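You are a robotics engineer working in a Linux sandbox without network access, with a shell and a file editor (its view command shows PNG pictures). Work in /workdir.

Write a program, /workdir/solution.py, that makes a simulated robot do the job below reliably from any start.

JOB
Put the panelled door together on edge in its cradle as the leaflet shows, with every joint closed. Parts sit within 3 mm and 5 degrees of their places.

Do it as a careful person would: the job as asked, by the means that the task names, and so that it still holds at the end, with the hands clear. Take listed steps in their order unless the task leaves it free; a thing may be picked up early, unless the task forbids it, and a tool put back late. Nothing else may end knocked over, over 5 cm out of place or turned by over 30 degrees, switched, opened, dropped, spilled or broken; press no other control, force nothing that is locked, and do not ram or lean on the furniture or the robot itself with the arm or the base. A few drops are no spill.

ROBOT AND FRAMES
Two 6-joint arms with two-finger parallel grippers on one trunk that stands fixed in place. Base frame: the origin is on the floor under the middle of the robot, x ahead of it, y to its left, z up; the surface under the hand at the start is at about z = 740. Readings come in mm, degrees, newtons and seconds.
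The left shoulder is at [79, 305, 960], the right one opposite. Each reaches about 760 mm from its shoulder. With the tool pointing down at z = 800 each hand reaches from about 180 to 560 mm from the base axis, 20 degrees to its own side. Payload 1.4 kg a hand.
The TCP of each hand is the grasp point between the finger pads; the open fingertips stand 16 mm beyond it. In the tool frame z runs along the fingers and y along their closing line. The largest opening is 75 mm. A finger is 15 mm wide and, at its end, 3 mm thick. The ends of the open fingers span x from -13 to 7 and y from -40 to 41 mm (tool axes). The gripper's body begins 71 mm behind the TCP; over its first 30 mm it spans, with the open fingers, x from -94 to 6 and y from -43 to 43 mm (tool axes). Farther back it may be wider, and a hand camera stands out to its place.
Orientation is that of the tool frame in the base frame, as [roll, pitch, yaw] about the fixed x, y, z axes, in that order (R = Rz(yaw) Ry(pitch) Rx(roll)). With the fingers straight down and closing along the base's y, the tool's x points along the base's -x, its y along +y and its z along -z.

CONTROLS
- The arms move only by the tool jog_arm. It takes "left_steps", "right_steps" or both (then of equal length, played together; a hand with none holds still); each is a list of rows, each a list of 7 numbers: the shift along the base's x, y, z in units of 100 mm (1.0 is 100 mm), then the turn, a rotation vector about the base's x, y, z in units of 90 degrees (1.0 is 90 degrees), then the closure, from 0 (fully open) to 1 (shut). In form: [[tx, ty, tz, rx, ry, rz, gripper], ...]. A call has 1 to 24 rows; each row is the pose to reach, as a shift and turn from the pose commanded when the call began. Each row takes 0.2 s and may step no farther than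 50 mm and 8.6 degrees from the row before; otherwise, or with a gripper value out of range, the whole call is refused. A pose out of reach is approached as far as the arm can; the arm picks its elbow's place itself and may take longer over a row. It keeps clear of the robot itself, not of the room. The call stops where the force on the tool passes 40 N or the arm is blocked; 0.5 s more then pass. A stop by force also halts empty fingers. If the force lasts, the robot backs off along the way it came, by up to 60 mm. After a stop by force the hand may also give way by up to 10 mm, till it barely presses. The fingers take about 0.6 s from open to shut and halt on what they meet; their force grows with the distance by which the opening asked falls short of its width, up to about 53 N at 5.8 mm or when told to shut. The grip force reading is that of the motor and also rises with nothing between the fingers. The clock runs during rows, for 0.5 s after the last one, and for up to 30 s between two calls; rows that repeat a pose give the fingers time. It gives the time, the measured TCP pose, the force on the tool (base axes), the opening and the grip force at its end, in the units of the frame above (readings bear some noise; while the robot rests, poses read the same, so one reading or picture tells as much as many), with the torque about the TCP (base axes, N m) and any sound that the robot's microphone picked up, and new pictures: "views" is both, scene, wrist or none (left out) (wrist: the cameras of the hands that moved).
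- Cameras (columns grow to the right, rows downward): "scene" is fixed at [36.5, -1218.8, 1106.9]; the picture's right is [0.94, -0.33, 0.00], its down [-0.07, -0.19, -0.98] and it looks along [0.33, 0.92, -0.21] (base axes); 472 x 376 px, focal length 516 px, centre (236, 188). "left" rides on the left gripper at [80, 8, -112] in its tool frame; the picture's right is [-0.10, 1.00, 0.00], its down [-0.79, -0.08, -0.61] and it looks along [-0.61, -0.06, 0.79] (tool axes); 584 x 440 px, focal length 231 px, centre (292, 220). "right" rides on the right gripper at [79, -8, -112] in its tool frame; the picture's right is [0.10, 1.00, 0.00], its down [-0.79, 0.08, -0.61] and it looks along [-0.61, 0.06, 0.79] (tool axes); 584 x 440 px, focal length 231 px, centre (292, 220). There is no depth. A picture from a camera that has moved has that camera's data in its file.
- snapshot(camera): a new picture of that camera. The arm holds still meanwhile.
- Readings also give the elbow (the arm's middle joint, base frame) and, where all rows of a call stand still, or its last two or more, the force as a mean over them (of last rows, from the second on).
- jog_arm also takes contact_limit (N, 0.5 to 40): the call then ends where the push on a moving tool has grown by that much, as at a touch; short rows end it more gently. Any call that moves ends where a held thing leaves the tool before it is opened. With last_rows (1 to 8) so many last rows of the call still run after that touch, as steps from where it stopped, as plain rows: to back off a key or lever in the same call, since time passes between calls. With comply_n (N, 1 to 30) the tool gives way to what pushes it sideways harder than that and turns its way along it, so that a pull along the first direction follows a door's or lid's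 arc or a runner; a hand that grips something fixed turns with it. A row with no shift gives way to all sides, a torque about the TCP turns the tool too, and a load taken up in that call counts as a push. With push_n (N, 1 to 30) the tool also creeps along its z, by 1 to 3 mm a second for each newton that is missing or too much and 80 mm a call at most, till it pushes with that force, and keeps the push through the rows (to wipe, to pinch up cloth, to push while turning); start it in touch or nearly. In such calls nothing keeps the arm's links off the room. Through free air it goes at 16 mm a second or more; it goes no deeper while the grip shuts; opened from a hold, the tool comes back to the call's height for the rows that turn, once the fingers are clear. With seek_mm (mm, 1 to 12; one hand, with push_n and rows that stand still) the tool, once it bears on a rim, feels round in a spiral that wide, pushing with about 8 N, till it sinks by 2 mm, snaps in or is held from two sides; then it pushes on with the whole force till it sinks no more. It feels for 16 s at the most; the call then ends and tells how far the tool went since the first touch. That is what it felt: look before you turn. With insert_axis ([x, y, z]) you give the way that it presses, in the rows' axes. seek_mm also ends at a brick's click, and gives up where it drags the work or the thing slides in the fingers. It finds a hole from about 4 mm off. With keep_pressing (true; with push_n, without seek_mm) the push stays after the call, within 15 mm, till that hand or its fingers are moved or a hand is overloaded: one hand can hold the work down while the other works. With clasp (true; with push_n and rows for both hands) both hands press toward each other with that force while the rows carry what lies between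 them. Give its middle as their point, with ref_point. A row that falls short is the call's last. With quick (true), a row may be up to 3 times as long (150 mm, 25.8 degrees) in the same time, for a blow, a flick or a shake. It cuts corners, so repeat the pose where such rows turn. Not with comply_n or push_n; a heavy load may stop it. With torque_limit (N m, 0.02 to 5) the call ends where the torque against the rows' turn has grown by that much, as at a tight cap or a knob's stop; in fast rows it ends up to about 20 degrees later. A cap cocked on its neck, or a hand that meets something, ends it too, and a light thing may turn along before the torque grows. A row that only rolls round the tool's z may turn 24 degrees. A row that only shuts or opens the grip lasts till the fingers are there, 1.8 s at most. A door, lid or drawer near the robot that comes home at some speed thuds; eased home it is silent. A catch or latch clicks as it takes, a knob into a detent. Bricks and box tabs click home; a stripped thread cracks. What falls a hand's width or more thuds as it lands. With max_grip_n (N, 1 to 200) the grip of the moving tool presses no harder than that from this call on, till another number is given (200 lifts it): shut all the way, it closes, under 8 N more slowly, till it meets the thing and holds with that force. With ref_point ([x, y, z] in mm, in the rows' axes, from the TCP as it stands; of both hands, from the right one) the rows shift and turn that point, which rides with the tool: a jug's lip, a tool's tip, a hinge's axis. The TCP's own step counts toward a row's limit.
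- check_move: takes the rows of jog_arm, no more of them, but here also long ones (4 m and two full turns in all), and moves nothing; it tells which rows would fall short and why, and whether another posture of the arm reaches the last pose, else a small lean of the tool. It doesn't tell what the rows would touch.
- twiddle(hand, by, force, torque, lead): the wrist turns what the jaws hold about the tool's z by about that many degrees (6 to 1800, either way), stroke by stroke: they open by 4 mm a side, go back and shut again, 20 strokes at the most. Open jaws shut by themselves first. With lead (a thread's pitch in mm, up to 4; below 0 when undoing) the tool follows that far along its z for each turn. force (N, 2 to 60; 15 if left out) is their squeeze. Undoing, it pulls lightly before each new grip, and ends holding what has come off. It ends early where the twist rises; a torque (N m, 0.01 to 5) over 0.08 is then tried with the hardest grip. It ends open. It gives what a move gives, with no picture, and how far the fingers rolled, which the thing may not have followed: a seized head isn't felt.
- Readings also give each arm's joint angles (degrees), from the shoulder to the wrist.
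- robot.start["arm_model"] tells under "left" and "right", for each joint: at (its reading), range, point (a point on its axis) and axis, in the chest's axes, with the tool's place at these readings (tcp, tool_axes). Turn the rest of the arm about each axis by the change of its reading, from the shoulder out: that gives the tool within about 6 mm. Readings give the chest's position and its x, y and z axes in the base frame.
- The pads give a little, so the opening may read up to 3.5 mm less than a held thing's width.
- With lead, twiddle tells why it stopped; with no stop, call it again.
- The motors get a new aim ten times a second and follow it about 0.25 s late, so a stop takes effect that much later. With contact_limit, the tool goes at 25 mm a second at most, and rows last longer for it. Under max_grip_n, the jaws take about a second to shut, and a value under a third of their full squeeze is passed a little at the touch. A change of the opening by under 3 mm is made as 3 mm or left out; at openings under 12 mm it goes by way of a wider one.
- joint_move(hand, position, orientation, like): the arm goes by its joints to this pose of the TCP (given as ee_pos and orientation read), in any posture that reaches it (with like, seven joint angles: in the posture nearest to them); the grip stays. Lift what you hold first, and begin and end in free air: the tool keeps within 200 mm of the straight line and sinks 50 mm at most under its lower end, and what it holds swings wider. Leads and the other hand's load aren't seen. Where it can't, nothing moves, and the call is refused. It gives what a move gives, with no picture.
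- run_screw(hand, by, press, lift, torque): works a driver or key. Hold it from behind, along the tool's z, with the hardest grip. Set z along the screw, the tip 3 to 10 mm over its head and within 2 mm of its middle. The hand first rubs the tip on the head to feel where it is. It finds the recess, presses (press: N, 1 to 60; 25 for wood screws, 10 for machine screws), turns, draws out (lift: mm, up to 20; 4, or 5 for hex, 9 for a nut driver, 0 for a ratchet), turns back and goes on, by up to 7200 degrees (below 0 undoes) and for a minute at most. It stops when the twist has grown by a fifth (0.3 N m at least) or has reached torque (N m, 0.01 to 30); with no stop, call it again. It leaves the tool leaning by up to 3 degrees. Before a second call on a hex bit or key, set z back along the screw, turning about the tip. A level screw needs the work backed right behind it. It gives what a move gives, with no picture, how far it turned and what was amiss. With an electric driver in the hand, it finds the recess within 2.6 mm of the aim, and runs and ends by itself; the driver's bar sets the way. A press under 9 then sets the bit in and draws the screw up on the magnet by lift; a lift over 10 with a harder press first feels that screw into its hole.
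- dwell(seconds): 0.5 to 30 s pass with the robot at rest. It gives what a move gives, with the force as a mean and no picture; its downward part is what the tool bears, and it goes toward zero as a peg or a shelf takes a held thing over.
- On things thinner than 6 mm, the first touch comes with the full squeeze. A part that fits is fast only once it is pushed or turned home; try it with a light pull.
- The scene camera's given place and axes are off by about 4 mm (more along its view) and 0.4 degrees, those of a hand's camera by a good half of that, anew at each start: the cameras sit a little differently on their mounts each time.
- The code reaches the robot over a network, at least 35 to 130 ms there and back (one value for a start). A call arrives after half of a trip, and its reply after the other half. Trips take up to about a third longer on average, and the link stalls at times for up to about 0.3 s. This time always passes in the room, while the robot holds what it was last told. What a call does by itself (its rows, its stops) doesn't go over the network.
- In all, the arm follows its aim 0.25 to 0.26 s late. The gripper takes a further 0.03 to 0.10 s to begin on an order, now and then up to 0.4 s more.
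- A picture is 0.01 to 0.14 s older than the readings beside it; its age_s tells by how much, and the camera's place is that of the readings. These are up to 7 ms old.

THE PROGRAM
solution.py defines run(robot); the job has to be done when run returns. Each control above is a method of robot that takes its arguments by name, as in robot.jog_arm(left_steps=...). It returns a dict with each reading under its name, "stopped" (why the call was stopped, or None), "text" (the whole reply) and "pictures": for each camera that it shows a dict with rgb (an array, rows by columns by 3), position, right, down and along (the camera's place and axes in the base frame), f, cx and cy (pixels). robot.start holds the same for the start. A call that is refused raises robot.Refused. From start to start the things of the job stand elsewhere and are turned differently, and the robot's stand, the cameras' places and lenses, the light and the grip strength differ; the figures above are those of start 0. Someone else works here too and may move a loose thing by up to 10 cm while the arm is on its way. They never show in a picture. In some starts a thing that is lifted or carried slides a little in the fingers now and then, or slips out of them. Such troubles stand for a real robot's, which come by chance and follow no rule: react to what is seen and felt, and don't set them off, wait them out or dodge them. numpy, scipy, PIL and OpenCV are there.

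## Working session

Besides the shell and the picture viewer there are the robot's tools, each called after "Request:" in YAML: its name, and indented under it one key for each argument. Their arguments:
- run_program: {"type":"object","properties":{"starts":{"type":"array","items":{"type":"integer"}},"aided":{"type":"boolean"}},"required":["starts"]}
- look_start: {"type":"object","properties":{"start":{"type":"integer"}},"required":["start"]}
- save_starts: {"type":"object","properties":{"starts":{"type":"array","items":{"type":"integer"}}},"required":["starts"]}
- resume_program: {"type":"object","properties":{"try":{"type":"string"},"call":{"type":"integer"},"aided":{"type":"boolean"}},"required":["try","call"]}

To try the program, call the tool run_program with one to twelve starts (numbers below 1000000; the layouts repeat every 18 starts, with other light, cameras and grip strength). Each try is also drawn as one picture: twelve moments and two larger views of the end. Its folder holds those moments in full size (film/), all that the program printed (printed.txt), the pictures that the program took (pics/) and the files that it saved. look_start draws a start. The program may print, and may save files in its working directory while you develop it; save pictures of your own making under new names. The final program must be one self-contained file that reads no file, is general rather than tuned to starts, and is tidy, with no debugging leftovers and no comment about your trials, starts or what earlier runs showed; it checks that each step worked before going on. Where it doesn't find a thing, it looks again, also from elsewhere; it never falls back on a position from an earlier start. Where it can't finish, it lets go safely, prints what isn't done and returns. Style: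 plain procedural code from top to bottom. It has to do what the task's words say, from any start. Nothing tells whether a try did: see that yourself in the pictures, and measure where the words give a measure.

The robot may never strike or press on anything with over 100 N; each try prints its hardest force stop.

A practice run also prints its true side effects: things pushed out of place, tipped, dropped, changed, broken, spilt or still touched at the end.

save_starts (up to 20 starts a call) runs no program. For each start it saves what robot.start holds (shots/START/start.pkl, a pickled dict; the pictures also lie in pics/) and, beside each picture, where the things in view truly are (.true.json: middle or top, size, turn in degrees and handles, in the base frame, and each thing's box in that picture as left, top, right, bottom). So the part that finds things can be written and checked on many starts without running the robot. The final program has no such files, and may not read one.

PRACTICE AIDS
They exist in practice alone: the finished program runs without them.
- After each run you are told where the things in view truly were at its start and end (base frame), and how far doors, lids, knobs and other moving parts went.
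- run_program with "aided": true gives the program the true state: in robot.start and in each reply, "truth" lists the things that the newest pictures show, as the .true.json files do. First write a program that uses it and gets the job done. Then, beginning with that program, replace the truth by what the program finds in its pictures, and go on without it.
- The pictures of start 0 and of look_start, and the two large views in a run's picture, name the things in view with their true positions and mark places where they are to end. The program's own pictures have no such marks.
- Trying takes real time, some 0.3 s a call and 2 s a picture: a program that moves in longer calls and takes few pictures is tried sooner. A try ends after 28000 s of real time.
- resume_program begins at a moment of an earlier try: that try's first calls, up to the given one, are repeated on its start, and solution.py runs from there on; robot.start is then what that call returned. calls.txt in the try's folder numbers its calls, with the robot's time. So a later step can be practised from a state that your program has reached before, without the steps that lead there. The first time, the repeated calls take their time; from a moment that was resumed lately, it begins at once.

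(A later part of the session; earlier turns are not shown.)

```bash
cd /workdir && cat src/d_move.py
```

```text
# ---------------------------------------------------------------- keeping clear of things, and moving

FIXTURES = blocks([(100, 1100, -1100, 1100, 600, TABLE), STAND, (-45, 45, -45, 45, 865, 1700)]
                  + [(15, 105, s * 255, s * 345, 865, 1000) for s in BOTH])
LEAFLET_PROP = blocks([(1, 140, -210, 210, 0, 200)])
JOINT_WEIGHT = np.array([1.0, 1.0, 0.8, 0.6, 0.5, 0.3])
FINGERTIPS = np.array([-3.0, 0, 16])
UNREACHED = "can't reach there"


class Trouble(Exception):
    """A step that didn't work out."""


class NoWay(Trouble):
    """A place that a hand can't get to."""


@cache
def hand_balls(width):
    """Balls (x, y, z, radius) that make up a gripper with this opening."""
    balls = [(x, y, -76, 15) for x in (-80, -55, -30, -6) for y in (-30, 0, 30)]
    balls += [(-44, 0, -105, 42), (-44, 0, -135, 36), (-44, 0, -166, 48), (88, 0, -123, 24), (50, 0, -123, 10)]
    for z in np.linspace(14, -68, 8):
        far = np.interp(z, (-58, 14), (-91, -11))
        for x in np.linspace(far, 5, int((5 - far) / 15) + 2):
            balls += [(x, s * (width / 2 + y), z, 2) for s in BOTH for y in (2, np.interp(z, (-58, 14), (25, 3)))]
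    return np.array(balls, float)


def part_balls(name, T):
    model = MODELS[KINDS[name]]
    sizes = np.ceil((model["high"][0] - model["low"][0]) / 14).astype(int) + 1
    grid = np.meshgrid(*map(np.linspace, model["low"][0], model["high"][0], np.where(sizes > 3, sizes, 2)))
    tips = np.vstack([model["low"], model["high"]])
    points = apply(T, np.vstack([np.stack(grid, -1).reshape(-1, 3), tips]))
    return np.c_[points, np.zeros(len(points))]


def as_boxes(bodies):
    frames = np.concatenate([inv(T @ pose(None, (m["low"] + m["high"]) / 2)) for m, T in bodies])
    return frames.astype(np.float32), np.concatenate([(m["high"] - m["low"]) / 2 for m, _ in bodies]).astype(np.float32)


def bulk(S, names):
    """The bodies of the room and of these things."""
    return ([(FIXTURES, pose())] + [(MODELS[KINDS[name]], where(S, name)) for name in names]
            + [(LEAFLET_PROP, where(S, name)) for name in names if name == "leaflet"])


def grown(bodies, berth):
    return [({"low": model["low"] - berth, "high": model["high"] + berth}, T) for model, T in bodies]


def obstacles(S, hand=None, skip=None, extra=(), berth=0):
    """Boxes to keep clear of: the room, the things, and with a wide berth a hand's fellow and further arm bodies."""
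    names = [name for name in S.things if name != skip and S.things[name].hand in (None, OTHER.get(hand))]
    room, *things = bulk(S, names)
    arms = list(extra) + (arm_bodies(S, OTHER[hand]) if hand else [])
    unknown = 160 if "holder" not in S.things else 55 if S.missing & S.fallen else 0
    beyond = blocks([(100, 1100, S.left_end, 1200, 600, TABLE + 115), (220, 1100, -1100, 1100, 600, TABLE + unknown)])
    return as_boxes([room, (beyond, pose()), *grown(things, berth), *grown(arms, 28)])


def box_distances(boxes, points):
    frames, halves = boxes
    local = (points.astype(np.float32) @ frames[:, :3, :3].reshape(-1, 3).T).reshape(points.shape[:-1] + (-1, 3))
    out = np.abs(local + frames[:, :3, 3]) - halves
    x, y, z = np.moveaxis(np.maximum(out, 0), -1, 0)
    return np.sqrt(x * x + y * y + z * z) + np.minimum(np.maximum(np.maximum(out[..., 0], out[..., 1]), out[..., 2]), 0)


def gap(balls, T, boxes):
    return (box_distances(boxes, apply(T, balls[:, :3])).min(-1) - balls[:, 3]).min(-1)


def clearance(S, hand, Q, balls, boxes):
    """How near the arm, with these balls on its tool, comes to the boxes in each posture."""
    points, axes, T = chain(hand, bent(S, hand, np.atleast_2d(Q)))
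    upper, fore = (points[:, k, None] + np.linspace(0, 1, 5)[:, None] * (points[:, k + 1] - points[:, k])[:, None] for k in (1, 2))
    hand_points = apply(T, balls[:, :3])
    motor = points[:, 4:5] + SIDE[hand] * np.array([[42], [72]]) * axes[:, 4:5]
    centres = apply(foot_pose(S, hand)[0], np.concatenate([hand_points, upper[:, 2:4], fore, motor], 1))
    radii = np.r_[balls[:, 3], 40, 40, 55, 45, 45, 45, 52, 42, 49]
    near = box_distances(boxes, centres[:, np.r_[0:len(balls):7, -9:0]]).min((0, 1)) < 170
    near[0] = True
    own = np.linalg.norm(hand_points[:, :, None] - upper[:, None], axis=-1).min(-1) - balls[:, 3] - 40
    return np.minimum((box_distances((boxes[0][near], boxes[1][near]), centres).min(-1) - radii).min(-1), own.min(-1))


def carried_balls(S, hand):
    arm = S.arms[hand]
    if arm.holds is None:
        return hand_balls(round(arm.width))
    return np.vstack([hand_balls(round(arm.width)), part_balls(arm.holds, inv(hand_pose(S, hand)) @ where(S, arm.holds))])


def steps_between(hand, a, b, shift, turn):
    """Postures on the joints' straight way from a to b, which move the tool by no more than shift and turn each."""
    T = fk(hand, np.linspace(a, b, 13))
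    step = max(np.linalg.norm(np.diff(T[:, :3, 3], axis=0), axis=1).max() / shift,
               np.linalg.norm(turn_of(T[1:] @ inv(T[:-1])), axis=1).max() / turn)
    return np.linspace(a, b, int(12 * step) + 2)[1:]


def way_out(S, hand, q):
    """Postures on the roomiest straight way from a narrow place to free air."""
    balls, boxes, T = carried_balls(S, hand), obstacles(S, hand), fk(hand, bent(S, hand, q))
    ways = []
    for direction in np.stack(np.meshgrid((-1, -0.3, 0, 0.3, 1), (-1, -0.3, 0, 0.3, 1), (0.01, 1)), -1).reshape(-1, 3):
        Q = solve(S, hand, shifted(T, np.arange(0, 200, 8)[:, None] * direction / np.linalg.norm(direction)))
        rooms = np.where(leeway(Q) > 0, clearance(S, hand, Q, balls, boxes), -99)
        ways += [(rooms[:n].min() + min(rooms[n - 1], 28) / 5 - n / 50, [q, *Q[1:n]]) for n in range(1, len(Q))]
    return max(ways, key=lambda way: way[0])[1]


def passing(nodes):
    """For each pair of nodes, how near the straight line between them comes to the origin."""
    inner = nodes @ nodes.T
    own = np.diag(inner)[:, None]
    square = own + own.T - 2 * inner + 1e-6
    s = np.clip((own - inner) / square, 0, 1)
    return np.sqrt(np.abs(own - 2 * s * (own - inner) + s * s * square))


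def route(S, hand, start, goal, margin):
    """Postures that lead from the start to the goal through free air, if there are any."""
    balls, boxes = carried_balls(S, hand), obstacles(S, hand)
    ends = np.array([start, goal])
    room = clearance(S, hand, ends, balls, boxes)

    def snag(a, b):
        Q = steps_between(hand, a, b, 16, 4)
        away = np.linalg.norm((Q[:, None] - ends) * JOINT_WEIGHT, axis=-1)
        spare = clearance(S, hand, Q, balls, boxes) - np.minimum(room - 2 + margin ** 2 / 480 * away, margin).min(1)
        return Q[spare.argmin()] if spare.min() <= 0 else None

    if snag(start, goal) is None:
        return [goal]
    rng = np.random.default_rng(margin + len(S.failures))
    moves = [(-back, 0, up) for back in (0, 60, 120) for up in (0, 40, 90, 150, 220)][1:]
    lifted = [solve(S, hand, shifted(T, np.array(moves))) for T in fk(hand, bent(S, hand, ends))]
    straight = start + rng.random((240, 1)) * (goal - start)
    spread = straight + rng.normal(size=(240, 6)) * 22 * rng.random((240, 1)) ** 0.5
    above = ik(hand, shifted(fk(hand, straight[:80]), rng.uniform((-80, -60, 0), (80, 60, 260), (80, 3))))
    nodes = np.vstack(lifted + [spread, above])
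    nodes = nodes[leeway(nodes) > 3]
    rooms = np.concatenate([clearance(S, hand, Q, balls, boxes) for Q in np.array_split(nodes, 8)])
    nodes = np.vstack([ends, nodes[rooms > margin + 4]])
    cost = np.linalg.norm((nodes[:, None] - nodes) * JOINT_WEIGHT, axis=-1) ** 1.1 + 8
    snag_between = cache(lambda a, b: snag(nodes[a], nodes[b]))
    for _ in range(150):
        length, after = dijkstra(cost, indices=1, return_predecessors=True)
        if length[0] > 1e5:
            break
        path = [0]
        while path[-1] != 1:
            path.append(after[path[-1]])
        blocked = next((leg for leg in zip(path, path[1:]) if snag_between(*leg) is not None), None)
        if blocked is None:
            return list(nodes[path[1:]])
        cost += 60 * np.exp(-(passing((nodes - snag_between(*blocked)) * JOINT_WEIGHT) / 12) ** 2)
        cost[blocked] = cost[blocked[::-1]] = 1e6
    return []


def lose(S, name):
    """Notes that a part has fallen to somewhere below."""
    define(S, name, pose(None, (*where(S, name)[:2, 3], TABLE - 200)), 1.0)
    S.missing, S.fallen, S.in_holder = S.missing | {name}, S.fallen | {name}, S.in_holder - {name}


def notice_drop(S):
    """Gives a part up for lost if the fingers that held it have shut."""
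    for hand, arm in S.arms.items():
        name = arm.holds
        if name and arm.width < width_in(KINDS[name], grip_of(S, name)) - 8:
            arm.holds = None
            lose(S, name)
            raise Trouble(f"the {name} has slipped out of the {hand} hand")


def falls_short(S, steps, count):
    """Whether rows are out of reach. The first ones may be, if they lead out of a place too near to the robot."""
    found = re.search(r"would fall short: row ([\d, ]+)", S.robot.check_move(**steps)["text"])
    short = [int(row) for row in re.findall(r"\d+", found[1])] if found else []
    return bool(short) and (short[-1] != len(short) or len(short) > min(count - 1, 4))


def send(S, hand, aims):
    """Plays joint aims as rows of tool poses, unless one is out of reach. Tells why the hand stopped, if it did."""
    arm = S.arms[hand]
    aims = np.clip(aims, Q_LOW + 0.3, Q_HIGH - 0.3)
    Q = np.vstack([steps_between(hand, a, b, 45, 7.8) for a, b in zip([arm.aim, *aims], aims)])
    for some in np.array_split(Q, (len(Q) + 23) // 24):
        A, T = fk(hand, arm.aim), fk(hand, some)
        rows = np.c_[(T[:, :3, 3] - A[:3, 3]) / 100, turn_of(T @ inv(A)) / 90, np.full(len(T), arm.closure)]
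        steps = {hand + "_steps": rows.tolist()}
        if np.abs(rows[:, :6]).max() > 1e-4 and falls_short(S, steps, len(rows)):
            return UNREACHED
        reply = S.robot.jog_arm(**steps)
        arm.aim = some[-1]
        take_readings(S, reply)
        arm.adrift |= "out of reach" in reply["text"]
        for each in S.arms.values() if reply["stopped"] else ():
            each.aim, each.adrift = each.q, True
        notice_drop(S)
        if "leant on" in reply["text"]:
            raise Trouble(f"the {hand} arm has touched something")
        if reply["stopped"]:
            return "was stopped"
    return None


def lead(S, hand, Q):
    """Aims that carry the joints through these postures against their friction."""
    arm = S.arms[hand]
    last, aims = arm.q, []
    friction = arm.friction * np.interp(np.abs(Q - arm.q).max(0), (1, 3), (0.75, 1))
    for q in Q:
        moves = np.abs(q - last) > 0.1
        arm.side, last = np.where(moves, np.sign(q - last), arm.side), np.where(moves, q, last)
        aims.append(q + arm.sag + arm.side * friction)
    return np.array(aims)


def move(S, hand, Q):
    """Goes through postures in free air, and learns how far the joints stay behind."""
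    arm = S.arms[hand]
    far = np.abs(Q[-1] - arm.q) > 2
    stopped = send(S, hand, lead(S, hand, np.array([*Q, Q[-1], Q[-1]])))
    if stopped:
        raise (NoWay if stopped == UNREACHED else Trouble)(f"the {hand} hand {stopped}")
    behind = np.clip(Q[-1] - arm.q, -1.5, 1.5)
    arm.sag = np.clip(arm.sag + np.where(far, 0.6, 0.35) * behind, -2.5, 2.5)
    arm.friction = np.clip(arm.friction + 0.12 * far * arm.side * behind, 0.7 * FRICTION, 1.4 * FRICTION)


def travel(S, hand, goal):
    """Takes a free way to a posture."""
    if leeway(goal) <= 0:
        raise NoWay(f"the {hand} hand {UNREACHED}")
    Q, out, back = [S.arms[hand].q], [], []
    way = route(S, hand, Q[0], goal, 24)
    if not way:
        out, back = way_out(S, hand, Q[0]), way_out(S, hand, goal)[::-1]
        way = route(S, hand, out[-1], back[0], 24) or route(S, hand, out[-1], back[0], 12)
    if not way:
        raise NoWay(f"there is no free way for the {hand} hand")
    for q in out[1:] + way + back[1:]:
        Q += [*steps_between(hand, Q[-1], q, 32, 6.5), q]
    move(S, hand, Q[1:])


def postures(S, hand, poses):
    """Readings for these true tool poses, exact near the present one and never at full stretch."""
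    Q = solve(S, hand, np.array([hand_pose(S, hand), *poses]))
    Q = ik(hand, fk(hand, Q[1:] + S.arms[hand].q - Q[0]), 510)
    if leeway(Q).min() < -5:
        raise NoWay(f"the {hand} hand {UNREACHED}")
    return Q


def line(A, B, step):
    """Poses on the straight way from A to B, about step mm apart."""
    length = np.linalg.norm(B[:3, 3] - A[:3, 3]) + 3 * np.linalg.norm(turn_of(B @ inv(A)))
    return [between(A, B, s) for s in np.linspace(0, 1, int(length / step) + 2)[1:]]


def glide(S, hand, T, step=8.0):
    move(S, hand, postures(S, hand, line(hand_pose(S, hand), T, step)))


def settle(S, hand, T, within=1.2, point=(0, 0, 0)):
    """Glides to a pose, and corrects till a point of the tool's frame is near to its place."""
    for k in range(5):
        now = hand_pose(S, hand)
        if np.linalg.norm(apply(now, point) - apply(T, point)) < within + k / 2 and np.linalg.norm(turn_of(now @ inv(T))) < 1 + k / 4:
            return
        glide(S, hand, T)
    if np.linalg.norm(apply(hand_pose(S, hand), point) - apply(T, point)) > 7:
        raise Trouble(f"something is in the way of the {hand} hand")


def springs(S, hand, point):
    """How far each joint gives per N at a point that rides on the tool, and how far the point gives."""
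    J = jacobian(hand, S.arms[hand].q, point)[:3]
    give = np.degrees(J) / 1000 / STIFFNESS
    return give, give @ J.T


def bear(S, hand, poses, force, point):
    """Leads a hand through poses while it pushes with a force at a point, or with as much of it as is in reach."""
    aims = lead(S, hand, postures(S, hand, poses))
    for share in (1, 0.8, 0.6, 0.4, 0):
        if send(S, hand, aims + share * np.asarray(force, float) @ springs(S, hand, point)[0]) != UNREACHED:
            return
    raise NoWay(f"the {hand} hand {UNREACHED}")


def set_fingers(S, hand, opening):
    arm = S.arms[hand]
    arm.closure = float(np.clip(1 - opening / 75, 0, 1))
    return send(S, hand, [arm.aim] * 3)
```

```bash
cd /workdir && awk '/MARK fetched top stile/{f=1} f' runs/049_start153/out.txt | grep -vE '^\[[0-9]+\] (look|move)' | cut -c1-230 | head -120
```

```text
[595] MARK fetched top stile t=1028.0 cpu=105 real=912 checks=419
[602] poke [ 0.  0.  0. -0.  0.  0.] d=-0.3 -1.0 18.9 t=-0.1 -0.2 -0.3 F=5 -4 5 w=19.9
[604]    watch d=-1.0 -2.6 18.7 t=-0.2 -0.5 -0.5 F=5 -4 5 w=19.9 m -1.8,-3.2,18.4 | -3.7,-2.7,19.1 tips 1.9,0.6 1.3,0.9 1.6,0.0
[605] poke [2.8 2.9 0.  0.2 0.5 0.5] d=5.5 3.7 23.4 t=-0.3 -0.7 0.6 F=5 -4 6 w=19.9
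[606] REFIT top stile 0.38>0.79 [ 0.  23.7 -4.9] [0. 0. 0.]
[607] REFIT top stile 0.45>0.55 [ -0.1 -22.3   0.1] [ 0.  -0.1 -0. ]
[607]    watch d=5.4 4.3 18.8 t=-0.1 -0.5 0.8 F=5 -4 6 w=19.9 m -0.2,4.5,18.5 | 3.0,4.0,19.1 tips 3.9,-0.2 3.2,0.8 4.2,0.3
[608] poke [ 1.4 -1.3  0.   0.3  1.  -0.3] d=6.9 1.8 20.3 t=-0.1 0.1 0.3 F=6 -4 4 w=19.9
[610]    watch d=5.3 0.8 18.7 t=-0.2 0.3 -0.1 F=6 -4 4 w=19.9 m 4.4,0.4,18.3 | 3.9,1.1,19.1 tips 1.3,0.3 0.7,0.9 1.1,-0.3
[611] poke [-0.7 -1.7  0.   0.4  0.8 -0.2] d=4.6 -1.8 18.8 t=-0.2 -0.1 -0.2 F=6 -5 5 w=19.9
[613]    watch d=3.3 -2.4 18.8 t=-0.3 -0.1 -0.5 F=6 -5 5 w=19.9 m 3.1,-2.9,18.2 | 1.3,-2.1,19.3 tips 1.3,0.5 0.9,0.9 1.0,-0.4
[615] creep to -0,0: [-0,0>3,1|-0,-0] [-0,0>1,-1|-1,0]
[622] creep to -15,0: [-1,0>-2,-1|-1,1] [-1,0>-4,-2|-1,1] [-1,0>-7,-1|-1,1] [-1,0>-9,-2|-1,1] [-1,0>-11,-2|-1,1] [-2,0>-13,-1|-1,1] [-2,0>-13,-1|-1,1]
[631] creep to 15,0: [1,0>-5,-1|1,1] [0,0>-3,-1|1,1] [0,0>-1,-1|1,1] [1,0>-0,-0|1,1] [1,0>3,-0|1,1] [1,0>9,-0|0,1] [1,0>11,-0|1,1] [1,0>12,-0|0,1] [1,0>13,0|0,-0]
[632] creep to -0,9: [-0,0>4,2|-5,-5]
[633] creep to -0,0: [-0,-0>1,-0|-6,-5]
[633] coaxed
[634] REFIT top stile 0.00>0.77 [  0.1 -26.8  -0.1] [ 2.5  0.1 -0. ]
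[635]    watch d=1.9 -25.4 12.7 t=2.3 -0.6 -0.6 F=5 -4 8 w=19.9 m 2.8,-26.2,17.6 | -1.8,-25.5,7.8 tips 0.4,0.6 1.9,1.5 2.4,0.2
[648] creep to -0,-0: [-0,1>1,-26|-5,-5] [-0,1>1,-26|-6,-4] [-0,2>1,-25|-7,-4] [-0,3>1,-25|-7,-3] [-0,3>1,-24|-7,-4] [-0,4>1,-24|-7,-4] [-0,4>0,-22|-7,-4] [-0,5>-0,-22|-7,-4] [-1,5>-0,-21|-7,-4] [-1,6>-1,-21|-7,-4] [-1,7>-1,-20|-7
[652] creep to -15,-0: [-0,0>-1,-22|-7,-2] [-1,1>-3,-22|-6,-3] [-1,2>-4,-22|-6,-4] [-1,2>-7,-22|-6,-5]
[666] creep to -0,-0: [0,1>-5,-23|-5,-4] [0,1>-4,-23|-6,-5] [1,2>-3,-22|-6,-5] [1,2>-3,-22|-6,-4] [1,3>-1,-22|-6,-5] [1,3>-1,-21|-7,-5] [1,4>-0,-21|-7,-5] [1,5>0,-20|-8,-6] [2,5>1,-20|-8,-6] [2,6>3,-20|-9,-6] [2,6>4,-20|-9,-6] [2,
[666] coaxed
[668]    watch d=8.5 -16.9 9.2 t=1.0 -1.1 -0.2 F=3 -12 7 w=19.9 m 3.9,-21.9,11.4 | 3.5,-17.5,7.1 tips 5.1,5.0 6.4,5.9 4.5,0.7
[669] poke [-2.8 -1.3  0.   0.5  0.9 -0.1] d=0.7 -14.6 23.3 t=-1.7 -1.0 -0.9 F=6 -7 3 w=19.9
[670] REFIT top stile 0.52>0.60 [ 0.   9.6 -0.5] [0.2 0.  0. ]
[671]    watch d=0.9 -5.0 23.0 t=-1.7 -0.8 -1.0 F=6 -7 3 w=19.9 m 2.7,-5.0,19.4 | -2.1,-4.7,26.5 tips 0.3,-0.1 0.3,-0.1 0.7,-0.2
[672] poke [-2.9  0.8  0.   0.6  0.9  0.3] d=2.0 1.0 20.3 t=0.2 -0.5 0.2 F=4 -2 2 w=19.9
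[674]    watch d=1.8 1.4 19.2 t=0.2 -0.4 0.0 F=4 -2 2 w=19.9 m -0.8,1.4,19.6 | 0.4,2.3,18.8 tips 2.5,-0.0 2.3,0.2 1.5,-0.9
[676] creep to -0,0: [-0,-0>2,0|0,1] [-0,-0>1,-0|-0,-0]
[681] creep to 15,0: [1,0>5,-1|0,1] [0,0>8,-0|-0,0] [1,0>11,0|-0,0] [1,0>12,0|0,0] [1,0>13,0|0,-0]
[692] creep to -15,0: [-1,-0>6,1|-1,0] [-0,-0>3,1|-1,0] [-0,-0>1,1|-1,0] [-1,-0>-1,0|-1,0] [-1,-0>-1,0|-1,0] [-1,-0>-2,0|-2,0] [-2,-0>-4,1|-1,-0] [-2,-0>-7,0|-1,0] [-2,-0>-11,0|-1,-0] [-2,-0>-13,-0|-1,1] [-2,-0>-13,-0|-1,1]
[698] creep to -0,-9: [1,-0>-4,-3|1,-1] [-0,0>-1,-2|1,-1] [0,-0>0,-3|1,-0] [0,-0>-0,-3|1,-0] [0,-0>0,-4|1,-0] [1,-0>2,-4|1,-0]
[707] creep to -0,9: [-0,1>2,-1|-0,-2] [-0,1>1,1|-1,-2] [-0,1>1,3|-1,-0] [-0,2>1,3|-1,-0] [-0,2>0,4|-1,-0] [-0,3>0,6|-1,-0] [-0,3>0,7|-1,-0] [-0,3>0,7|-1,-0] [-0,4>0,8|-1,-0]
[710] creep to -0,0: [-0,-1>2,5|-0,1] [-0,-1>2,3|-1,1] [-0,-1>1,1|-1,1]
[710] coaxed
[712]    watch d=1.8 1.4 18.6 t=-0.5 -0.4 -0.2 F=-4 3 1 w=19.9 m 1.9,0.7,17.6 | 1.6,3.4,19.6 tips 0.4,0.6 -1.0,0.8 -0.3,-2.0
[713] creep to -0,0: [-0,-0>1,1|-0,2]
[722] creep to -16,-0: [-1,-0>-1,2|-1,1] [-1,-0>-3,2|-1,0] [-1,-0>-8,1|-1,0] [-1,-0>-10,1|-1,1] [-1,-0>-11,0|-1,1] [-2,-0>-12,0|-1,1] [-2,-0>-13,0|-1,1] [-2,-0>-13,0|-1,1] [-2,-0>-14,0|-0,0]
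[735] creep to 16,0: [1,-0>-6,-0|1,0] [0,-0>-0,0|1,-0] [-0,0>1,-0|0,-0] [0,-0>2,-0|1,-0] [1,-0>5,-1|1,0] [1,-0>10,-0|1,0] [1,-0>12,0|1,0] [1,-0>12,1|1,-0] [1,-0>13,1|1,-1] [2,-0>13,1|0,-1] [2,-0>13,1|0,-1] [2,-0>14,1|0,-1] [2,-0>1
[744] creep to -0,-10: [-0,-0>11,0|-1,0] [-1,-0>8,-1|-1,0] [-1,-1>4,-3|-0,0] [-1,-0>2,-3|-1,0] [-1,-1>1,-4|-0,0] [-1,-1>-0,-5|-1,1] [-1,-1>-0,-5|-0,1] [-1,-1>-0,-7|-0,1] [-2,-1>-1,-7|0,2]
[754] creep to -0,10: [0,1>0,-4|-1,-0] [0,1>1,-2|-1,-1] [0,1>2,-1|-1,-1] [0,2>2,1|-0,-1] [0,2>1,2|-0,-1] [0,2>2,4|-0,-1] [0,3>2,5|-0,-1] [0,3>2,7|-0,-1] [0,4>1,8|-0,-0] [0,4>0,9|-0,-1]
[756] creep to -0,0: [-0,-1>2,4|0,1] [-0,-0>-0,0|-0,1]
[756] coaxed
[758] REFIT top stile 0.47>0.48 [ 0.1  0.1 -0. ] [ 0. -0. -0.]
[758]    watch d=1.1 0.6 17.9 t=-0.4 -0.1 -0.1 F=-2 2 5 w=19.9 m -0.2,-0.8,17.0 | 1.6,3.6,18.8 tips 1.5,1.4 0.4,0.4 -0.7,-3.0
[758] TRIAL top stile False
[759] press [0. 0. 0.] d=0.4 1.4 30.7 t=-0.1 -0.0 0.3 F=-6 4 -4 w=19.9
[759]    watch d=0.4 1.4 30.7 t=-0.1 -0.0 0.3 F=-6 4 -4 w=19.9 m -0.1,1.4,30.5 | 1.0,1.4,30.8 tips 0.0,0.0 0.0,0.0 0.0,0.0
[764] poke [ 0.  0.  0. -0.  0.  0.] d=5.5 -2.3 18.3 t=-0.5 -0.9 -0.3 F=4 -2 7 w=19.9
[766]    watch d=6.0 -1.8 18.6 t=-0.5 -1.1 -0.5 F=4 -2 7 w=19.9 m 1.2,-1.5,17.6 | 0.8,-2.0,19.6 tips 5.8,-0.3 5.2,-0.4 4.3,0.3
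[768] creep to -0,0: [-1,0>7,-1|-1,1] [-1,0>-1,-1|-0,1]
[774] creep to -15,0: [-1,0>-2,-2|-1,1] [-1,0>-3,-3|-1,1] [-1,0>-5,-2|-0,1] [-2,0>-6,-2|-0,1] [-2,0>-10,-2|-1,2] [-2,0>-14,-2|-1,1]
[784] creep to 15,0: [1,0>-2,-2|1,1] [-0,-0>-1,-2|1,1] [0,0>0,-2|1,1] [0,0>2,-2|1,1] [1,0>6,-2|1,1] [1,0>10,-2|1,1] [1,0>10,-1|1,0] [1,0>11,-1|0,0] [1,0>12,-1|0,0] [2,0>14,-0|-1,-0]
[792] creep to 0,9: [-0,0>12,1|-2,2] [-1,0>7,1|-2,2] [-1,0>4,1|-2,2] [-1,1>1,1|-2,2] [-1,1>0,1|-2,2] [-1,1>-1,2|-2,2] [-1,1>-2,3|-2,2] [-1,1>-3,3|-2,2]
[799] creep to -0,-9: [0,-1>1,-1|-1,1] [0,-0>1,-3|-0,1] [0,-1>2,-4|0,1] [0,-1>3,-4|1,1] [0,-2>4,-5|0,0] [0,-2>5,-6|0,1] [1,-2>6,-7|0,1]
[803] creep to -0,0: [-0,0>2,-5|-0,0] [-0,0>1,-3|-1,-1] [-0,1>1,-2|-0,-0] [-1,1>1,-1|-1,-0]
[803] coaxed
[805]    watch d=0.9 -1.4 18.0 t=-0.2 -0.3 -0.2 F=4 -5 7 w=19.9 m 1.2,-3.2,17.6 | 1.7,-2.1,18.4 tips 0.0,1.8 1.6,0.8 -1.2,0.7
[807] creep to -0,0: [-0,0>1,-1|0,1] [-0,0>1,-1|0,1]
[818] creep to -16,0: [-1,0>-0,-1|-1,1] [-1,0>-3,-2|-1,1] [-1,0>-6,-2|-1,1] [-1,0>-9,-2|-1,1] [-1,0>-11,-3|-1,1] [-2,0>-11,-3|-1,2] [-2,0>-12,-3|-1,1] [-2,0>-13,-3|-1,1] [-3,0>-14,-3|-1,1] [-3,0>-14,-2|-1,1] [-3,0>-15,-2|-1,1]
[831] creep to 16,0: [1,0>-4,-3|0,0] [-0,-0>1,-3|-0,0] [-0,-0>1,-3|-0,-0] [0,0>3,-3|-0,-0] [0,0>5,-3|-0,-0] [1,0>6,-3|0,0] [1,0>10,-3|0,0] [1,0>12,-2|0,0] [1,0>13,-2|0,-1] [1,0>14,-2|0,-0] [2,0>14,-2|0,-0] [2,0>14,-2|0,-0] [2,0>14
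[841] creep to 0,10: [-0,0>12,1|-1,2] [-1,0>9,1|-1,2] [-1,1>7,0|-1,2] [-1,1>2,1|-1,1] [-1,1>0,2|-1,2] [-1,1>0,3|-1,2] [-1,1>0,3|-1,2] [-2,1>-1,4|-1,1] [-2,1>-1,4|-2,1] [-2,2>-3,5|-1,1]
[849] creep to 0,-10: [0,-1>0,1|-1,2] [0,-1>0,-2|-1,2] [0,-1>1,-4|-0,1] [0,-1>2,-5|0,1] [0,-2>4,-6|0,1] [0,-2>4,-7|0,1] [0,-2>4,-8|0,1] [0,-2>3,-8|0,1]
[853] creep to -0,0: [-0,1>1,-6|-1,-0] [-0,1>1,-4|-1,-1] [-0,1>0,-2|-1,-0] [-1,1>0,-2|-1,-0]
[853] coaxed
[855]    watch d=0.3 -1.6 18.0 t=-0.1 -0.3 -0.3 F=1 -3 6 w=19.9 m 1.3,-3.5,17.7 | 0.3,-2.4,18.2 tips -0.3,1.9 1.4,0.7 -0.7,0.8
[856] creep to 0,-0: [-0,0>1,-1|-1,-0]
[867] creep to -17,0: [-1,0>-0,-2|-1,2] [-1,0>-1,-4|-1,1] [-1,0>-3,-4|-2,1] [-2,0>-5,-5|-1,2] [-2,0>-10,-4|-1,1] [-2,0>-12,-4|-1,1] [-2,0>-12,-4|-1,1] [-2,0>-12,-4|-1,1] [-3,0>-13,-3|-1,1] [-3,0>-14,-4|-1,1] [-3,0>-15,-3|-1,0]
[882] creep to 17,0: [1,0>-4,-4|-0,1] [-0,-0>0,-4|-1,0] [-0,-0>2,-3|-1,0] [0,0>4,-3|-0,-0] [0,0>7,-3|-0,0] [0,0>11,-3|-1,0] [0,0>12,-3|-0,-0] [1,0>12,-3|-0,0] [1,0>12,-3|-0,0] [1,0>14,-3|-0,1] [2,0>14,-3|-0,1] [2,0>14,-3|-0,1] [2,
[893] creep to 0,11: [-0,0>12,-0|-1,1] [-0,0>11,-0|-1,1] [-1,1>9,-0|-1,1] [-1,1>7,-0|-1,1] [-1,1>3,2|-1,0] [-1,1>1,3|-1,0] [-1,1>0,4|-1,0] [-2,1>-0,4|-1,1] [-2,2>-1,5|-1,1] [-2,2>-2,6|-1,1] [-2,2>-3,6|-1,0]
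[900] creep to 0,-11: [0,-1>-0,2|-1,1] [0,-0>1,-2|-1,2] [0,-0>1,-3|-1,2] [0,-1>2,-4|-0,1] [0,-2>2,-5|-0,1] [0,-2>5,-8|0,2] [0,-2>6,-9|0,2]
[905] creep to 0,-0: [-0,0>2,-6|-1,0] [-0,0>1,-4|-1,0] [-0,1>1,-3|-1,0] [-1,1>0,-2|-1,0] [-1,1>-0,-2|-1,-0]
[905] coaxed
[907] REFIT top stile 0.41>0.44 [ 0.  -1.3  0.1] [0.  0.3 0. ]
[907]    watch d=0.2 -2.3 18.1 t=-0.1 0.2 -0.3 F=3 -4 6 w=19.9 m 1.6,-4.5,18.0 | 1.1,-4.0,18.3 tips -0.8,2.1 1.2,0.7 -1.5,1.6
[908] poke [-1.   1.8  0.   0.5  1.1  0.5] d=4.0 -0.1 18.0 t=-0.1 0.0 0.3 F=2 -1 5 w=19.9
[910] REFIT top stile 0.45>0.47 [ 0.   0.2 -0. ] [0.  0.4 0. ]
[910]    watch d=4.0 1.1 18.0 t=-0.3 0.7 0.3 F=2 -1 5 w=19.9 m 0.1,0.9,17.5 | 3.0,3.4,18.6 tips 3.3,0.2 2.6,-0.1 1.6,-2.3
[912] creep to 0,-0: [-0,-0>2,2|-1,0] [-0,-0>0,1|-1,0]
[920] creep to -15,-0: [-1,-0>-1,1|-1,1] [-1,-0>-1,1|-1,1] [-1,-0>-3,1|-1,1] [-2,-0>-4,1|-0,1] [-2,-0>-8,1|-0,1] [-2,-0>-12,1|-1,1] [-2,-0>-13,0|-1,1] [-2,-0>-13,0|-1,1]
[931] creep to 15,0: [1,-0>-2,1|0,-0] [-0,0>1,1|0,-1] [-0,0>3,1|-0,-1] [0,-0>7,1|-0,-1] [0,-0>10,1|0,-1] [0,-0>12,1|0,-1] [0,-0>12,1|0,-1] [1,-0>13,1|-0,-1] [1,-0>13,1|-0,-1] [1,-0>13,1|-0,-0] [1,-0>13,1|-0,-0]
[939] creep to 0,-9: [-0,-0>10,0|-1,0] [-1,-0>7,-1|-0,0] [-1,-1>4,-2|-0,1] [-1,-1>0,-3|-1,0] [-1,-1>-0,-3|-1,1] [-1,-1>-1,-4|-1,1] [-1,-1>-1,-4|-1,1] [-1,-1>-1,-5|-1,1]
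[947] creep to 0,9: [0,1>0,-2|-1,-0] [0,1>1,0|-1,-0] [0,1>1,2|-1,-0] [0,1>1,3|-0,-0] [0,2>1,5|-1,-0] [0,2>1,6|-1,-0] [0,3>1,7|-0,-0] [0,3>1,8|-0,-0]
[950] creep to 0,-0: [-0,-1>2,6|0,1] [-0,-1>1,3|-0,1] [-0,-1>1,1|-1,1]
[950] coaxed
[952]    watch d=0.8 1.3 17.9 t=-0.2 0.0 -0.3 F=-4 4 3 w=19.9 m -1.5,0.1,17.5 | 0.2,4.2,18.4 tips 2.8,1.2 2.5,1.0 0.0,-3.0
[953] poke [-2.6 -0.4  0.   0.7  0.3  0.2] d=3.7 -3.7 19.2 t=-0.1 -0.9 -0.1 F=4 -2 6 w=19.9
[955]    watch d=2.8 -4.2 18.6 t=-0.1 -0.9 -0.3 F=4 -2 6 w=19.9 m -1.7,-4.3,18.4 | -1.2,-1.8,18.9 tips 5.3,0.1 4.2,-0.1 3.2,-2.4
[956] poke [-1.8  1.2  0.   0.8  0.8  0.4] d=3.7 -2.6 19.1 t=-0.0 -0.6 0.2 F=3 -2 6 w=19.9
[958]    watch d=3.9 -1.7 18.5 t=-0.1 -0.4 0.2 F=3 -2 6 w=19.9 m -1.9,-1.4,18.3 | 1.5,0.4,18.7 tips 5.3,-0.3 3.9,-0.4 2.8,-2.1
[960] creep to -0,0: [-0,0>4,-1|0,1] [-0,0>0,0|-0,-0]
[969] creep to 14,0: [1,-0>8,-0|0,0] [0,-0>9,-1|0,1] [1,-0>11,-1|-0,0] [1,-0>12,-1|-0,0] [1,-0>12,-1|-0,0] [1,-0>12,-1|-0,0] [2,-0>12,-1|-0,0] [2,-0>13,-1|-0,0] [2,-0>14,-1|-1,0]
[980] creep to -15,0: [-1,0>9,-1|-1,1] [-0,0>5,-2|-1,1] [-0,0>0,-2|-2,1] [-0,0>-1,-2|-2,1] [-1,0>-2,-2|-1,1] [-1,0>-3,-2|-1,1] [-1,0>-4,-2|-2,1] [-2,0>-7,-2|-1,1] [-2,0>-12,-2|-2,0] [-2,0>-12,-2|-1,1] [-2,0>-13,-1|-2,0]
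[990] creep to -0,9: [0,0>-6,-1|-1,0] [0,0>-0,0|-1,-0] [0,0>-0,2|-1,-0] [0,0>-0,2|-1,-0] [0,0>-0,3|-1,-0] [1,1>1,4|-1,-0] [1,1>1,4|-1,-0] [1,1>1,5|-1,-0] [1,1>1,5|-1,0] [1,1>1,5|-1,0]
[996] creep to -0,-9: [-0,-1>1,2|-1,0] [-0,-1>-0,0|-1,0] [-0,-1>0,-2|-1,1] [-0,-1>2,-5|-1,1] [-0,-2>3,-7|-0,1] [-0,-2>2,-8|-0,1]
[1000] creep to -0,0: [-0,1>1,-5|-1,-0] [-0,1>1,-3|-1,-1] [-0,1>1,-2|-1,-0] [-0,1>1,-1|-1,-1]
[1000] coaxed
[1002]    watch d=0.5 -0.6 17.7 t=-0.1 -0.2 -0.1 F=-0 -2 8 w=19.9 m 0.4,-2.4,17.4 | 0.6,-2.1,18.0 tips 0.4,1.8 2.1,0.7 -0.3,1.5
[1003] creep to -0,0: [-0,0>1,0|-1,-1]
[1012] creep to -16,0: [-1,-0>-1,-2|-2,2] [-1,-0>-3,-3|-2,2] [-1,-0>-8,-3|-1,2] [-1,-0>-11,-3|-1,1] [-1,-0>-12,-3|-2,1] [-1,-0>-12,-3|-2,1] [-2,-0>-13,-3|-2,1] [-2,-0>-14,-3|-2,1] [-2,-0>-14,-3|-1,1]
[1028] creep to 16,-0: [1,0>-5,-3|-0,-0] [-0,-0>-1,-2|-0,-1] [-0,-0>0,-2|-0,-1] [0,0>0,-2|-0,-1] [1,0>2,-2|-0,-1] [1,0>4,-2|-0,-0] [1,0>7,-2|-0,-0] [1,0>12,-1|-0,-0] [1,0>13,-1|-0,-1] [2,0>13,-1|-0,-1] [2,0>14,-1|-1,-1] [2,0>14,-1
[1040] creep to -0,10: [-0,0>11,1|-2,1] [-0,0>9,-0|-2,1] [-1,1>6,-0|-2,1] [-1,1>1,1|-1,1] [-1,1>-1,2|-2,1] [-1,1>-1,2|-2,1] [-1,1>-2,3|-2,1] [-1,1>-2,3|-2,1] [-2,1>-2,3|-2,1] [-2,1>-2,3|-2,1] [-2,1>-2,3|-2,1] [-2,1>-3,4|-2,1]
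[1048] creep to -0,-10: [0,-1>-1,1|-2,1] [0,-1>-1,-2|-2,2] [0,-1>1,-4|-1,2] [0,-1>3,-5|-0,0] [0,-2>5,-5|-0,0] [1,-2>6,-5|0,1] [1,-2>7,-6|0,1] [1,-2>7,-7|0,1]
[1050] creep to -0,0: [-0,0>1,-4|-1,-1] [-0,0>-1,-2|-2,0]
[1050] coaxed
[1052]    watch d=0.2 0.0 17.6 t=-0.1 -0.1 -0.1 F=5 -3 8 w=19.9 m -1.3,-1.6,17.5 | -0.1,-0.1,17.8 tips 1.6,1.6 1.7,0.6 0.1,0.2
[1053] creep to 0,-0: [-0,-0>1,0|-0,-0]
[1065] creep to 17,-0: [1,-0>8,-0|0,0] [0,-0>10,-1|-0,0] [0,-0>11,-0|0,0] [1,-0>12,-0|-0,-0] [1,-0>12,0|-0,-0] [2,-0>13,-0|-0,-0] [2,-0>13,-0|-0,0] [2,-0>14,-0|-0,-0] [3,-0>14,-0|-1,-0] [3,-0>15,-0|-0,-0] [3,-0>15,-0|-1,-0] [4,-0>
[1079] creep to -16,0: [-1,0>10,-0|-2,2] [-0,0>8,-1|-2,2] [-1,0>2,-2|-2,2] [-0,0>-1,-2|-2,2] [-1,0>-2,-2|-2,2] [-1,0>-2,-2|-2,2] [-1,0>-4,-2|-1,2] [-2,0>-8,-2|-1,1] [-2,0>-12,-2|-1,1] [-2,0>-13,-2|-1,1] [-2,0>-15,-2|-1,1] [-2,0>-1
[1089] creep to 0,11: [0,0>-10,-1|-0,0] [0,0>-4,1|-0,-0] [0,0>-1,3|-0,0] [0,0>-1,4|0,0] [0,0>-0,4|0,1] [1,1>0,5|-0,0] [1,1>1,6|-0,0] [1,1>1,6|-0,-0] [1,1>1,6|-1,-0] [1,1>2,7|-0,-0]
[1096] creep to 0,-11: [-0,-1>3,4|-0,0] [-0,-1>1,1|-1,1] [-0,-1>-1,-1|-1,1] [-0,-1>-1,-3|-1,1] [-0,-2>-1,-4|-0,1] [-0,-2>-1,-7|-0,1] [-0,-2>-1,-9|-0,2]
[1100] creep to 0,-0: [0,1>-0,-7|-1,0] [0,1>-0,-4|-1,0] [0,1>-1,-2|-0,-0] [0,1>1,-1|-0,-0]
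[1100] coaxed
[1102]    watch d=0.1 -0.0 17.9 t=-0.0 -0.2 -0.2 F=-5 -1 4 w=19.9 m 0.5,-2.6,17.9 | -0.4,-2.1,17.9 tips 0.1,2.6 2.5,0.7 0.0,2.1
[1103] creep to 0,-0: [-0,0>0,0|0,0]
[1115] creep to -18,-0: [-1,-0>-1,-2|-2,2] [-1,-0>-4,-5|-2,2] [-1,-0>-9,-5|-2,2] [-1,-0>-11,-5|-2,2] [-1,-0>-13,-4|-1,2] [-1,-0>-13,-4|-2,2] [-2,-0>-14,-4|-1,2] [-2,-0>-15,-3|-2,2] [-2,-0>-15,-3|-2,1] [-2,-0>-15,-3|-2,1] [-3,-0>-1
[1131] creep to 18,-0: [1,0>-7,-3|-0,0] [-0,-0>-1,-3|-1,0] [-0,-0>-1,-2|-1,0] [0,0>-0,-2|-1,0] [1,0>3,-3|-1,0] [1,0>3,-3|-0,1] [1,0>7,-3|-0,0] [1,0>10,-3|-0,-0] [1,0>11,-2|-0,-1] [1,0>12,-2|0,-1] [2,0>13,-2|0,-1] [2,0>14,-1|0,-0] 
[1142] creep to -0,12: [-0,0>12,1|-1,1] [-0,0>9,1|-1,1] [-1,1>8,2|-1,1] [-1,1>4,2|-1,1] [-1,1>1,4|-1,1] [-1,1>-0,4|-1,1] [-1,1>-1,5|-1,1] [-1,1>-2,5|-1,1] [-2,1>-3,6|-1,1] [-2,1>-3,6|-1,1] [-2,1>-3,6|-1,0]
[1150] creep to 0,-12: [0,-1>-1,3|-1,1] [0,-1>1,-0|-1,2] [0,-1>0,-2|-1,1] [0,-1>1,-3|-1,2] [0,-2>1,-4|-0,1] [0,-2>4,-7|-0,2] [0,-2>4,-8|-0,2] [1,-3>5,-10|-0,2]
```

```bash
cd /workdir && awk '/MARK fetched top stile/{f=1} f' runs/049_start153/out.txt | grep -E 'look|REFIT' | cut -c1-200 | head -50; python3 dev/pv.py 049_start153 603,604,606,607,634,635,667,668,711,712,757,758 4 0.68
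```

```text
[598] look left cradle:32/0.84 topile:75/0.91 holder:61/0.90 
[601] look right cradle:12/0.68 botile:25/0.39 muntin:78/0.63 topile:135/0.59 firail:67/0.40 secail:92/0.41 holder:54/0.91 firnel:35/0.39 secnel:33/0.42 
[603] look left cradle:34/0.84 topile:75/0.88 holder:61/0.91 
[604] look right cradle:11/0.66 botile:23/0.42 muntin:78/0.64 topile:138/0.55 firail:67/0.39 secail:91/0.42 holder:51/0.92 firnel:35/0.40 secnel:33/0.42 
[606] REFIT top stile 0.38>0.79 [ 0.  23.7 -4.9] [0. 0. 0.]
[606] look left cradle:33/0.91 topile:112/0.79 holder:60/0.90 
[607] REFIT top stile 0.45>0.55 [ -0.1 -22.3   0.1] [ 0.  -0.1 -0. ]
[607] look right cradle:12/0.70 botile:25/0.47 muntin:79/0.65 topile:136/0.55 firail:68/0.35 secail:94/0.42 holder:51/0.91 firnel:35/0.41 secnel:33/0.41 
[609] look left cradle:36/0.85 topile:111/0.77 holder:60/0.89 
[610] look right cradle:10/0.66 botile:24/0.40 muntin:80/0.63 topile:136/0.54 firail:67/0.44 secail:97/0.38 holder:50/0.88 firnel:34/0.39 secnel:32/0.42 
[612] look left cradle:36/0.80 topile:112/0.78 holder:63/0.90 
[613] look right cradle:12/0.68 botile:23/0.37 muntin:77/0.65 topile:137/0.55 firail:66/0.41 secail:95/0.40 holder:51/0.92 firnel:34/0.41 secnel:32/0.44 
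[634] REFIT top stile 0.00>0.77 [  0.1 -26.8  -0.1] [ 2.5  0.1 -0. ]
[634] look left cradle:38/0.83 holder:62/0.89 topile:75/0.77 
[635] look right cradle:10/0.62 muntin:69/0.63 topile:135/0.46 firail:66/0.40 secail:79/0.40 holder:53/0.89 firnel:35/0.38 secnel:29/0.42 LOST bottom stile
[667] look left cradle:31/0.87 topile:95/0.62 holder:62/0.86 
[668] look right cradle:10/0.51 botile:20/0.39 muntin:52/0.51 topile:131/0.50 firail:63/0.32 holder:52/0.87 firnel:26/0.43 secnel:10/0.56 LOST second rail
[670] REFIT top stile 0.52>0.60 [ 0.   9.6 -0.5] [0.2 0.  0. ]
[670] look left cradle:33/0.85 topile:109/0.60 holder:63/0.91 
[671] look right cradle:9/0.48 botile:20/0.38 topile:137/0.46 secail:96/0.42 holder:53/0.87 secnel:32/0.36 LOST muntin,first rail,first panel
[673] look left cradle:34/0.87 topile:72/0.75 holder:60/0.91 
[674] look right cradle:9/0.48 botile:20/0.38 muntin:77/0.65 topile:137/0.44 firail:65/0.43 secail:93/0.46 holder:52/0.91 firnel:34/0.39 secnel:33/0.40 
[711] look left cradle:34/0.83 topile:73/0.75 holder:59/0.89 
[712] look right cradle:8/0.58 muntin:76/0.65 topile:137/0.45 firail:63/0.36 secail:96/0.37 holder:52/0.90 firnel:34/0.38 secnel:32/0.39 LOST bottom stile
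[757] look left cradle:34/0.82 topile:73/0.80 holder:59/0.89 
[758] REFIT top stile 0.47>0.48 [ 0.1  0.1 -0. ] [ 0. -0. -0.]
[758] look right cradle:9/0.56 muntin:64/0.62 topile:136/0.48 firail:46/0.58 secail:94/0.46 holder:52/0.91 firnel:35/0.36 secnel:34/0.40 LOST bottom stile
[761] look left cradle:32/0.77 holder:60/0.90 LOST top stile
[763] look right cradle:19/0.54 botile:45/0.40 muntin:87/0.55 topile:87/0.55 firail:95/0.62 secail:84/0.63 holder:19/0.78 firnel:34/0.55 secnel:34/0.58 
[765] look left cradle:32/0.84 topile:108/0.74 holder:61/0.90 
[766] look right cradle:19/0.47 botile:47/0.37 muntin:104/0.43 topile:128/0.41 firail:109/0.51 secail:83/0.63 holder:19/0.77 firnel:34/0.59 secnel:34/0.60 
[804] look left cradle:36/0.83 topile:72/0.79 holder:61/0.89 
[805] look right cradle:21/0.57 botile:51/0.40 muntin:89/0.56 topile:130/0.42 firail:108/0.56 secail:85/0.64 holder:21/0.80 firnel:33/0.58 secnel:34/0.56 
[854] look left cradle:37/0.81 topile:72/0.74 holder:61/0.88 
[855] look right cradle:22/0.56 botile:52/0.41 muntin:89/0.56 topile:129/0.43 firail:106/0.55 secail:60/0.60 holder:20/0.78 firnel:32/0.58 secnel:35/0.57 
[906] look left cradle:33/0.84 topile:72/0.38 holder:61/0.91 
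[907] REFIT top stile 0.41>0.44 [ 0.  -1.3  0.1] [0.  0.3 0. ]
[907] look right cradle:21/0.60 botile:53/0.43 muntin:88/0.57 topile:129/0.44 firail:110/0.53 secail:62/0.60 holder:20/0.76 firnel:33/0.56 secnel:34/0.56 
[909] look left cradle:32/0.86 topile:73/0.72 holder:60/0.92 
[910] REFIT top stile 0.45>0.47 [ 0.   0.2 -0. ] [0.  0.4 0. ]
[910] look right cradle:20/0.55 botile:52/0.43 muntin:107/0.45 topile:128/0.47 firail:105/0.56 secail:84/0.52 holder:19/0.79 firnel:33/0.60 secnel:34/0.59 
[951] look left cradle:32/0.83 topile:73/0.38 holder:60/0.92 
[952] look right cradle:20/0.50 botile:52/0.42 muntin:91/0.54 topile:129/0.40 firail:94/0.58 secail:86/0.58 holder:18/0.80 firnel:33/0.58 secnel:34/0.60 
[954] look left cradle:30/0.85 topile:72/0.75 holder:61/0.90 
[955] look right cradle:20/0.53 botile:52/0.41 muntin:106/0.45 topile:130/0.41 firail:96/0.55 secail:86/0.54 holder:18/0.81 firnel:33/0.60 secnel:34/0.59 
[957] look left cradle:30/0.77 topile:72/0.78 holder:60/0.91 
[958] look right cradle:18/0.53 botile:52/0.38 muntin:105/0.45 topile:130/0.42 firail:94/0.56 secail:86/0.54 holder:18/0.80 firnel:33/0.60 secnel:34/0.59 
[1001] look left cradle:30/0.82 topile:72/0.50 holder:61/0.92 
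[1002] look right cradle:19/0.51 botile:51/0.43 muntin:84/0.58 topile:128/0.40 firail:109/0.52 secail:61/0.59 holder:18/0.83 firnel:33/0.56 secnel:34/0.57 
[1051] look left cradle:30/0.85 topile:72/0.40 holder:61/0.92 
```

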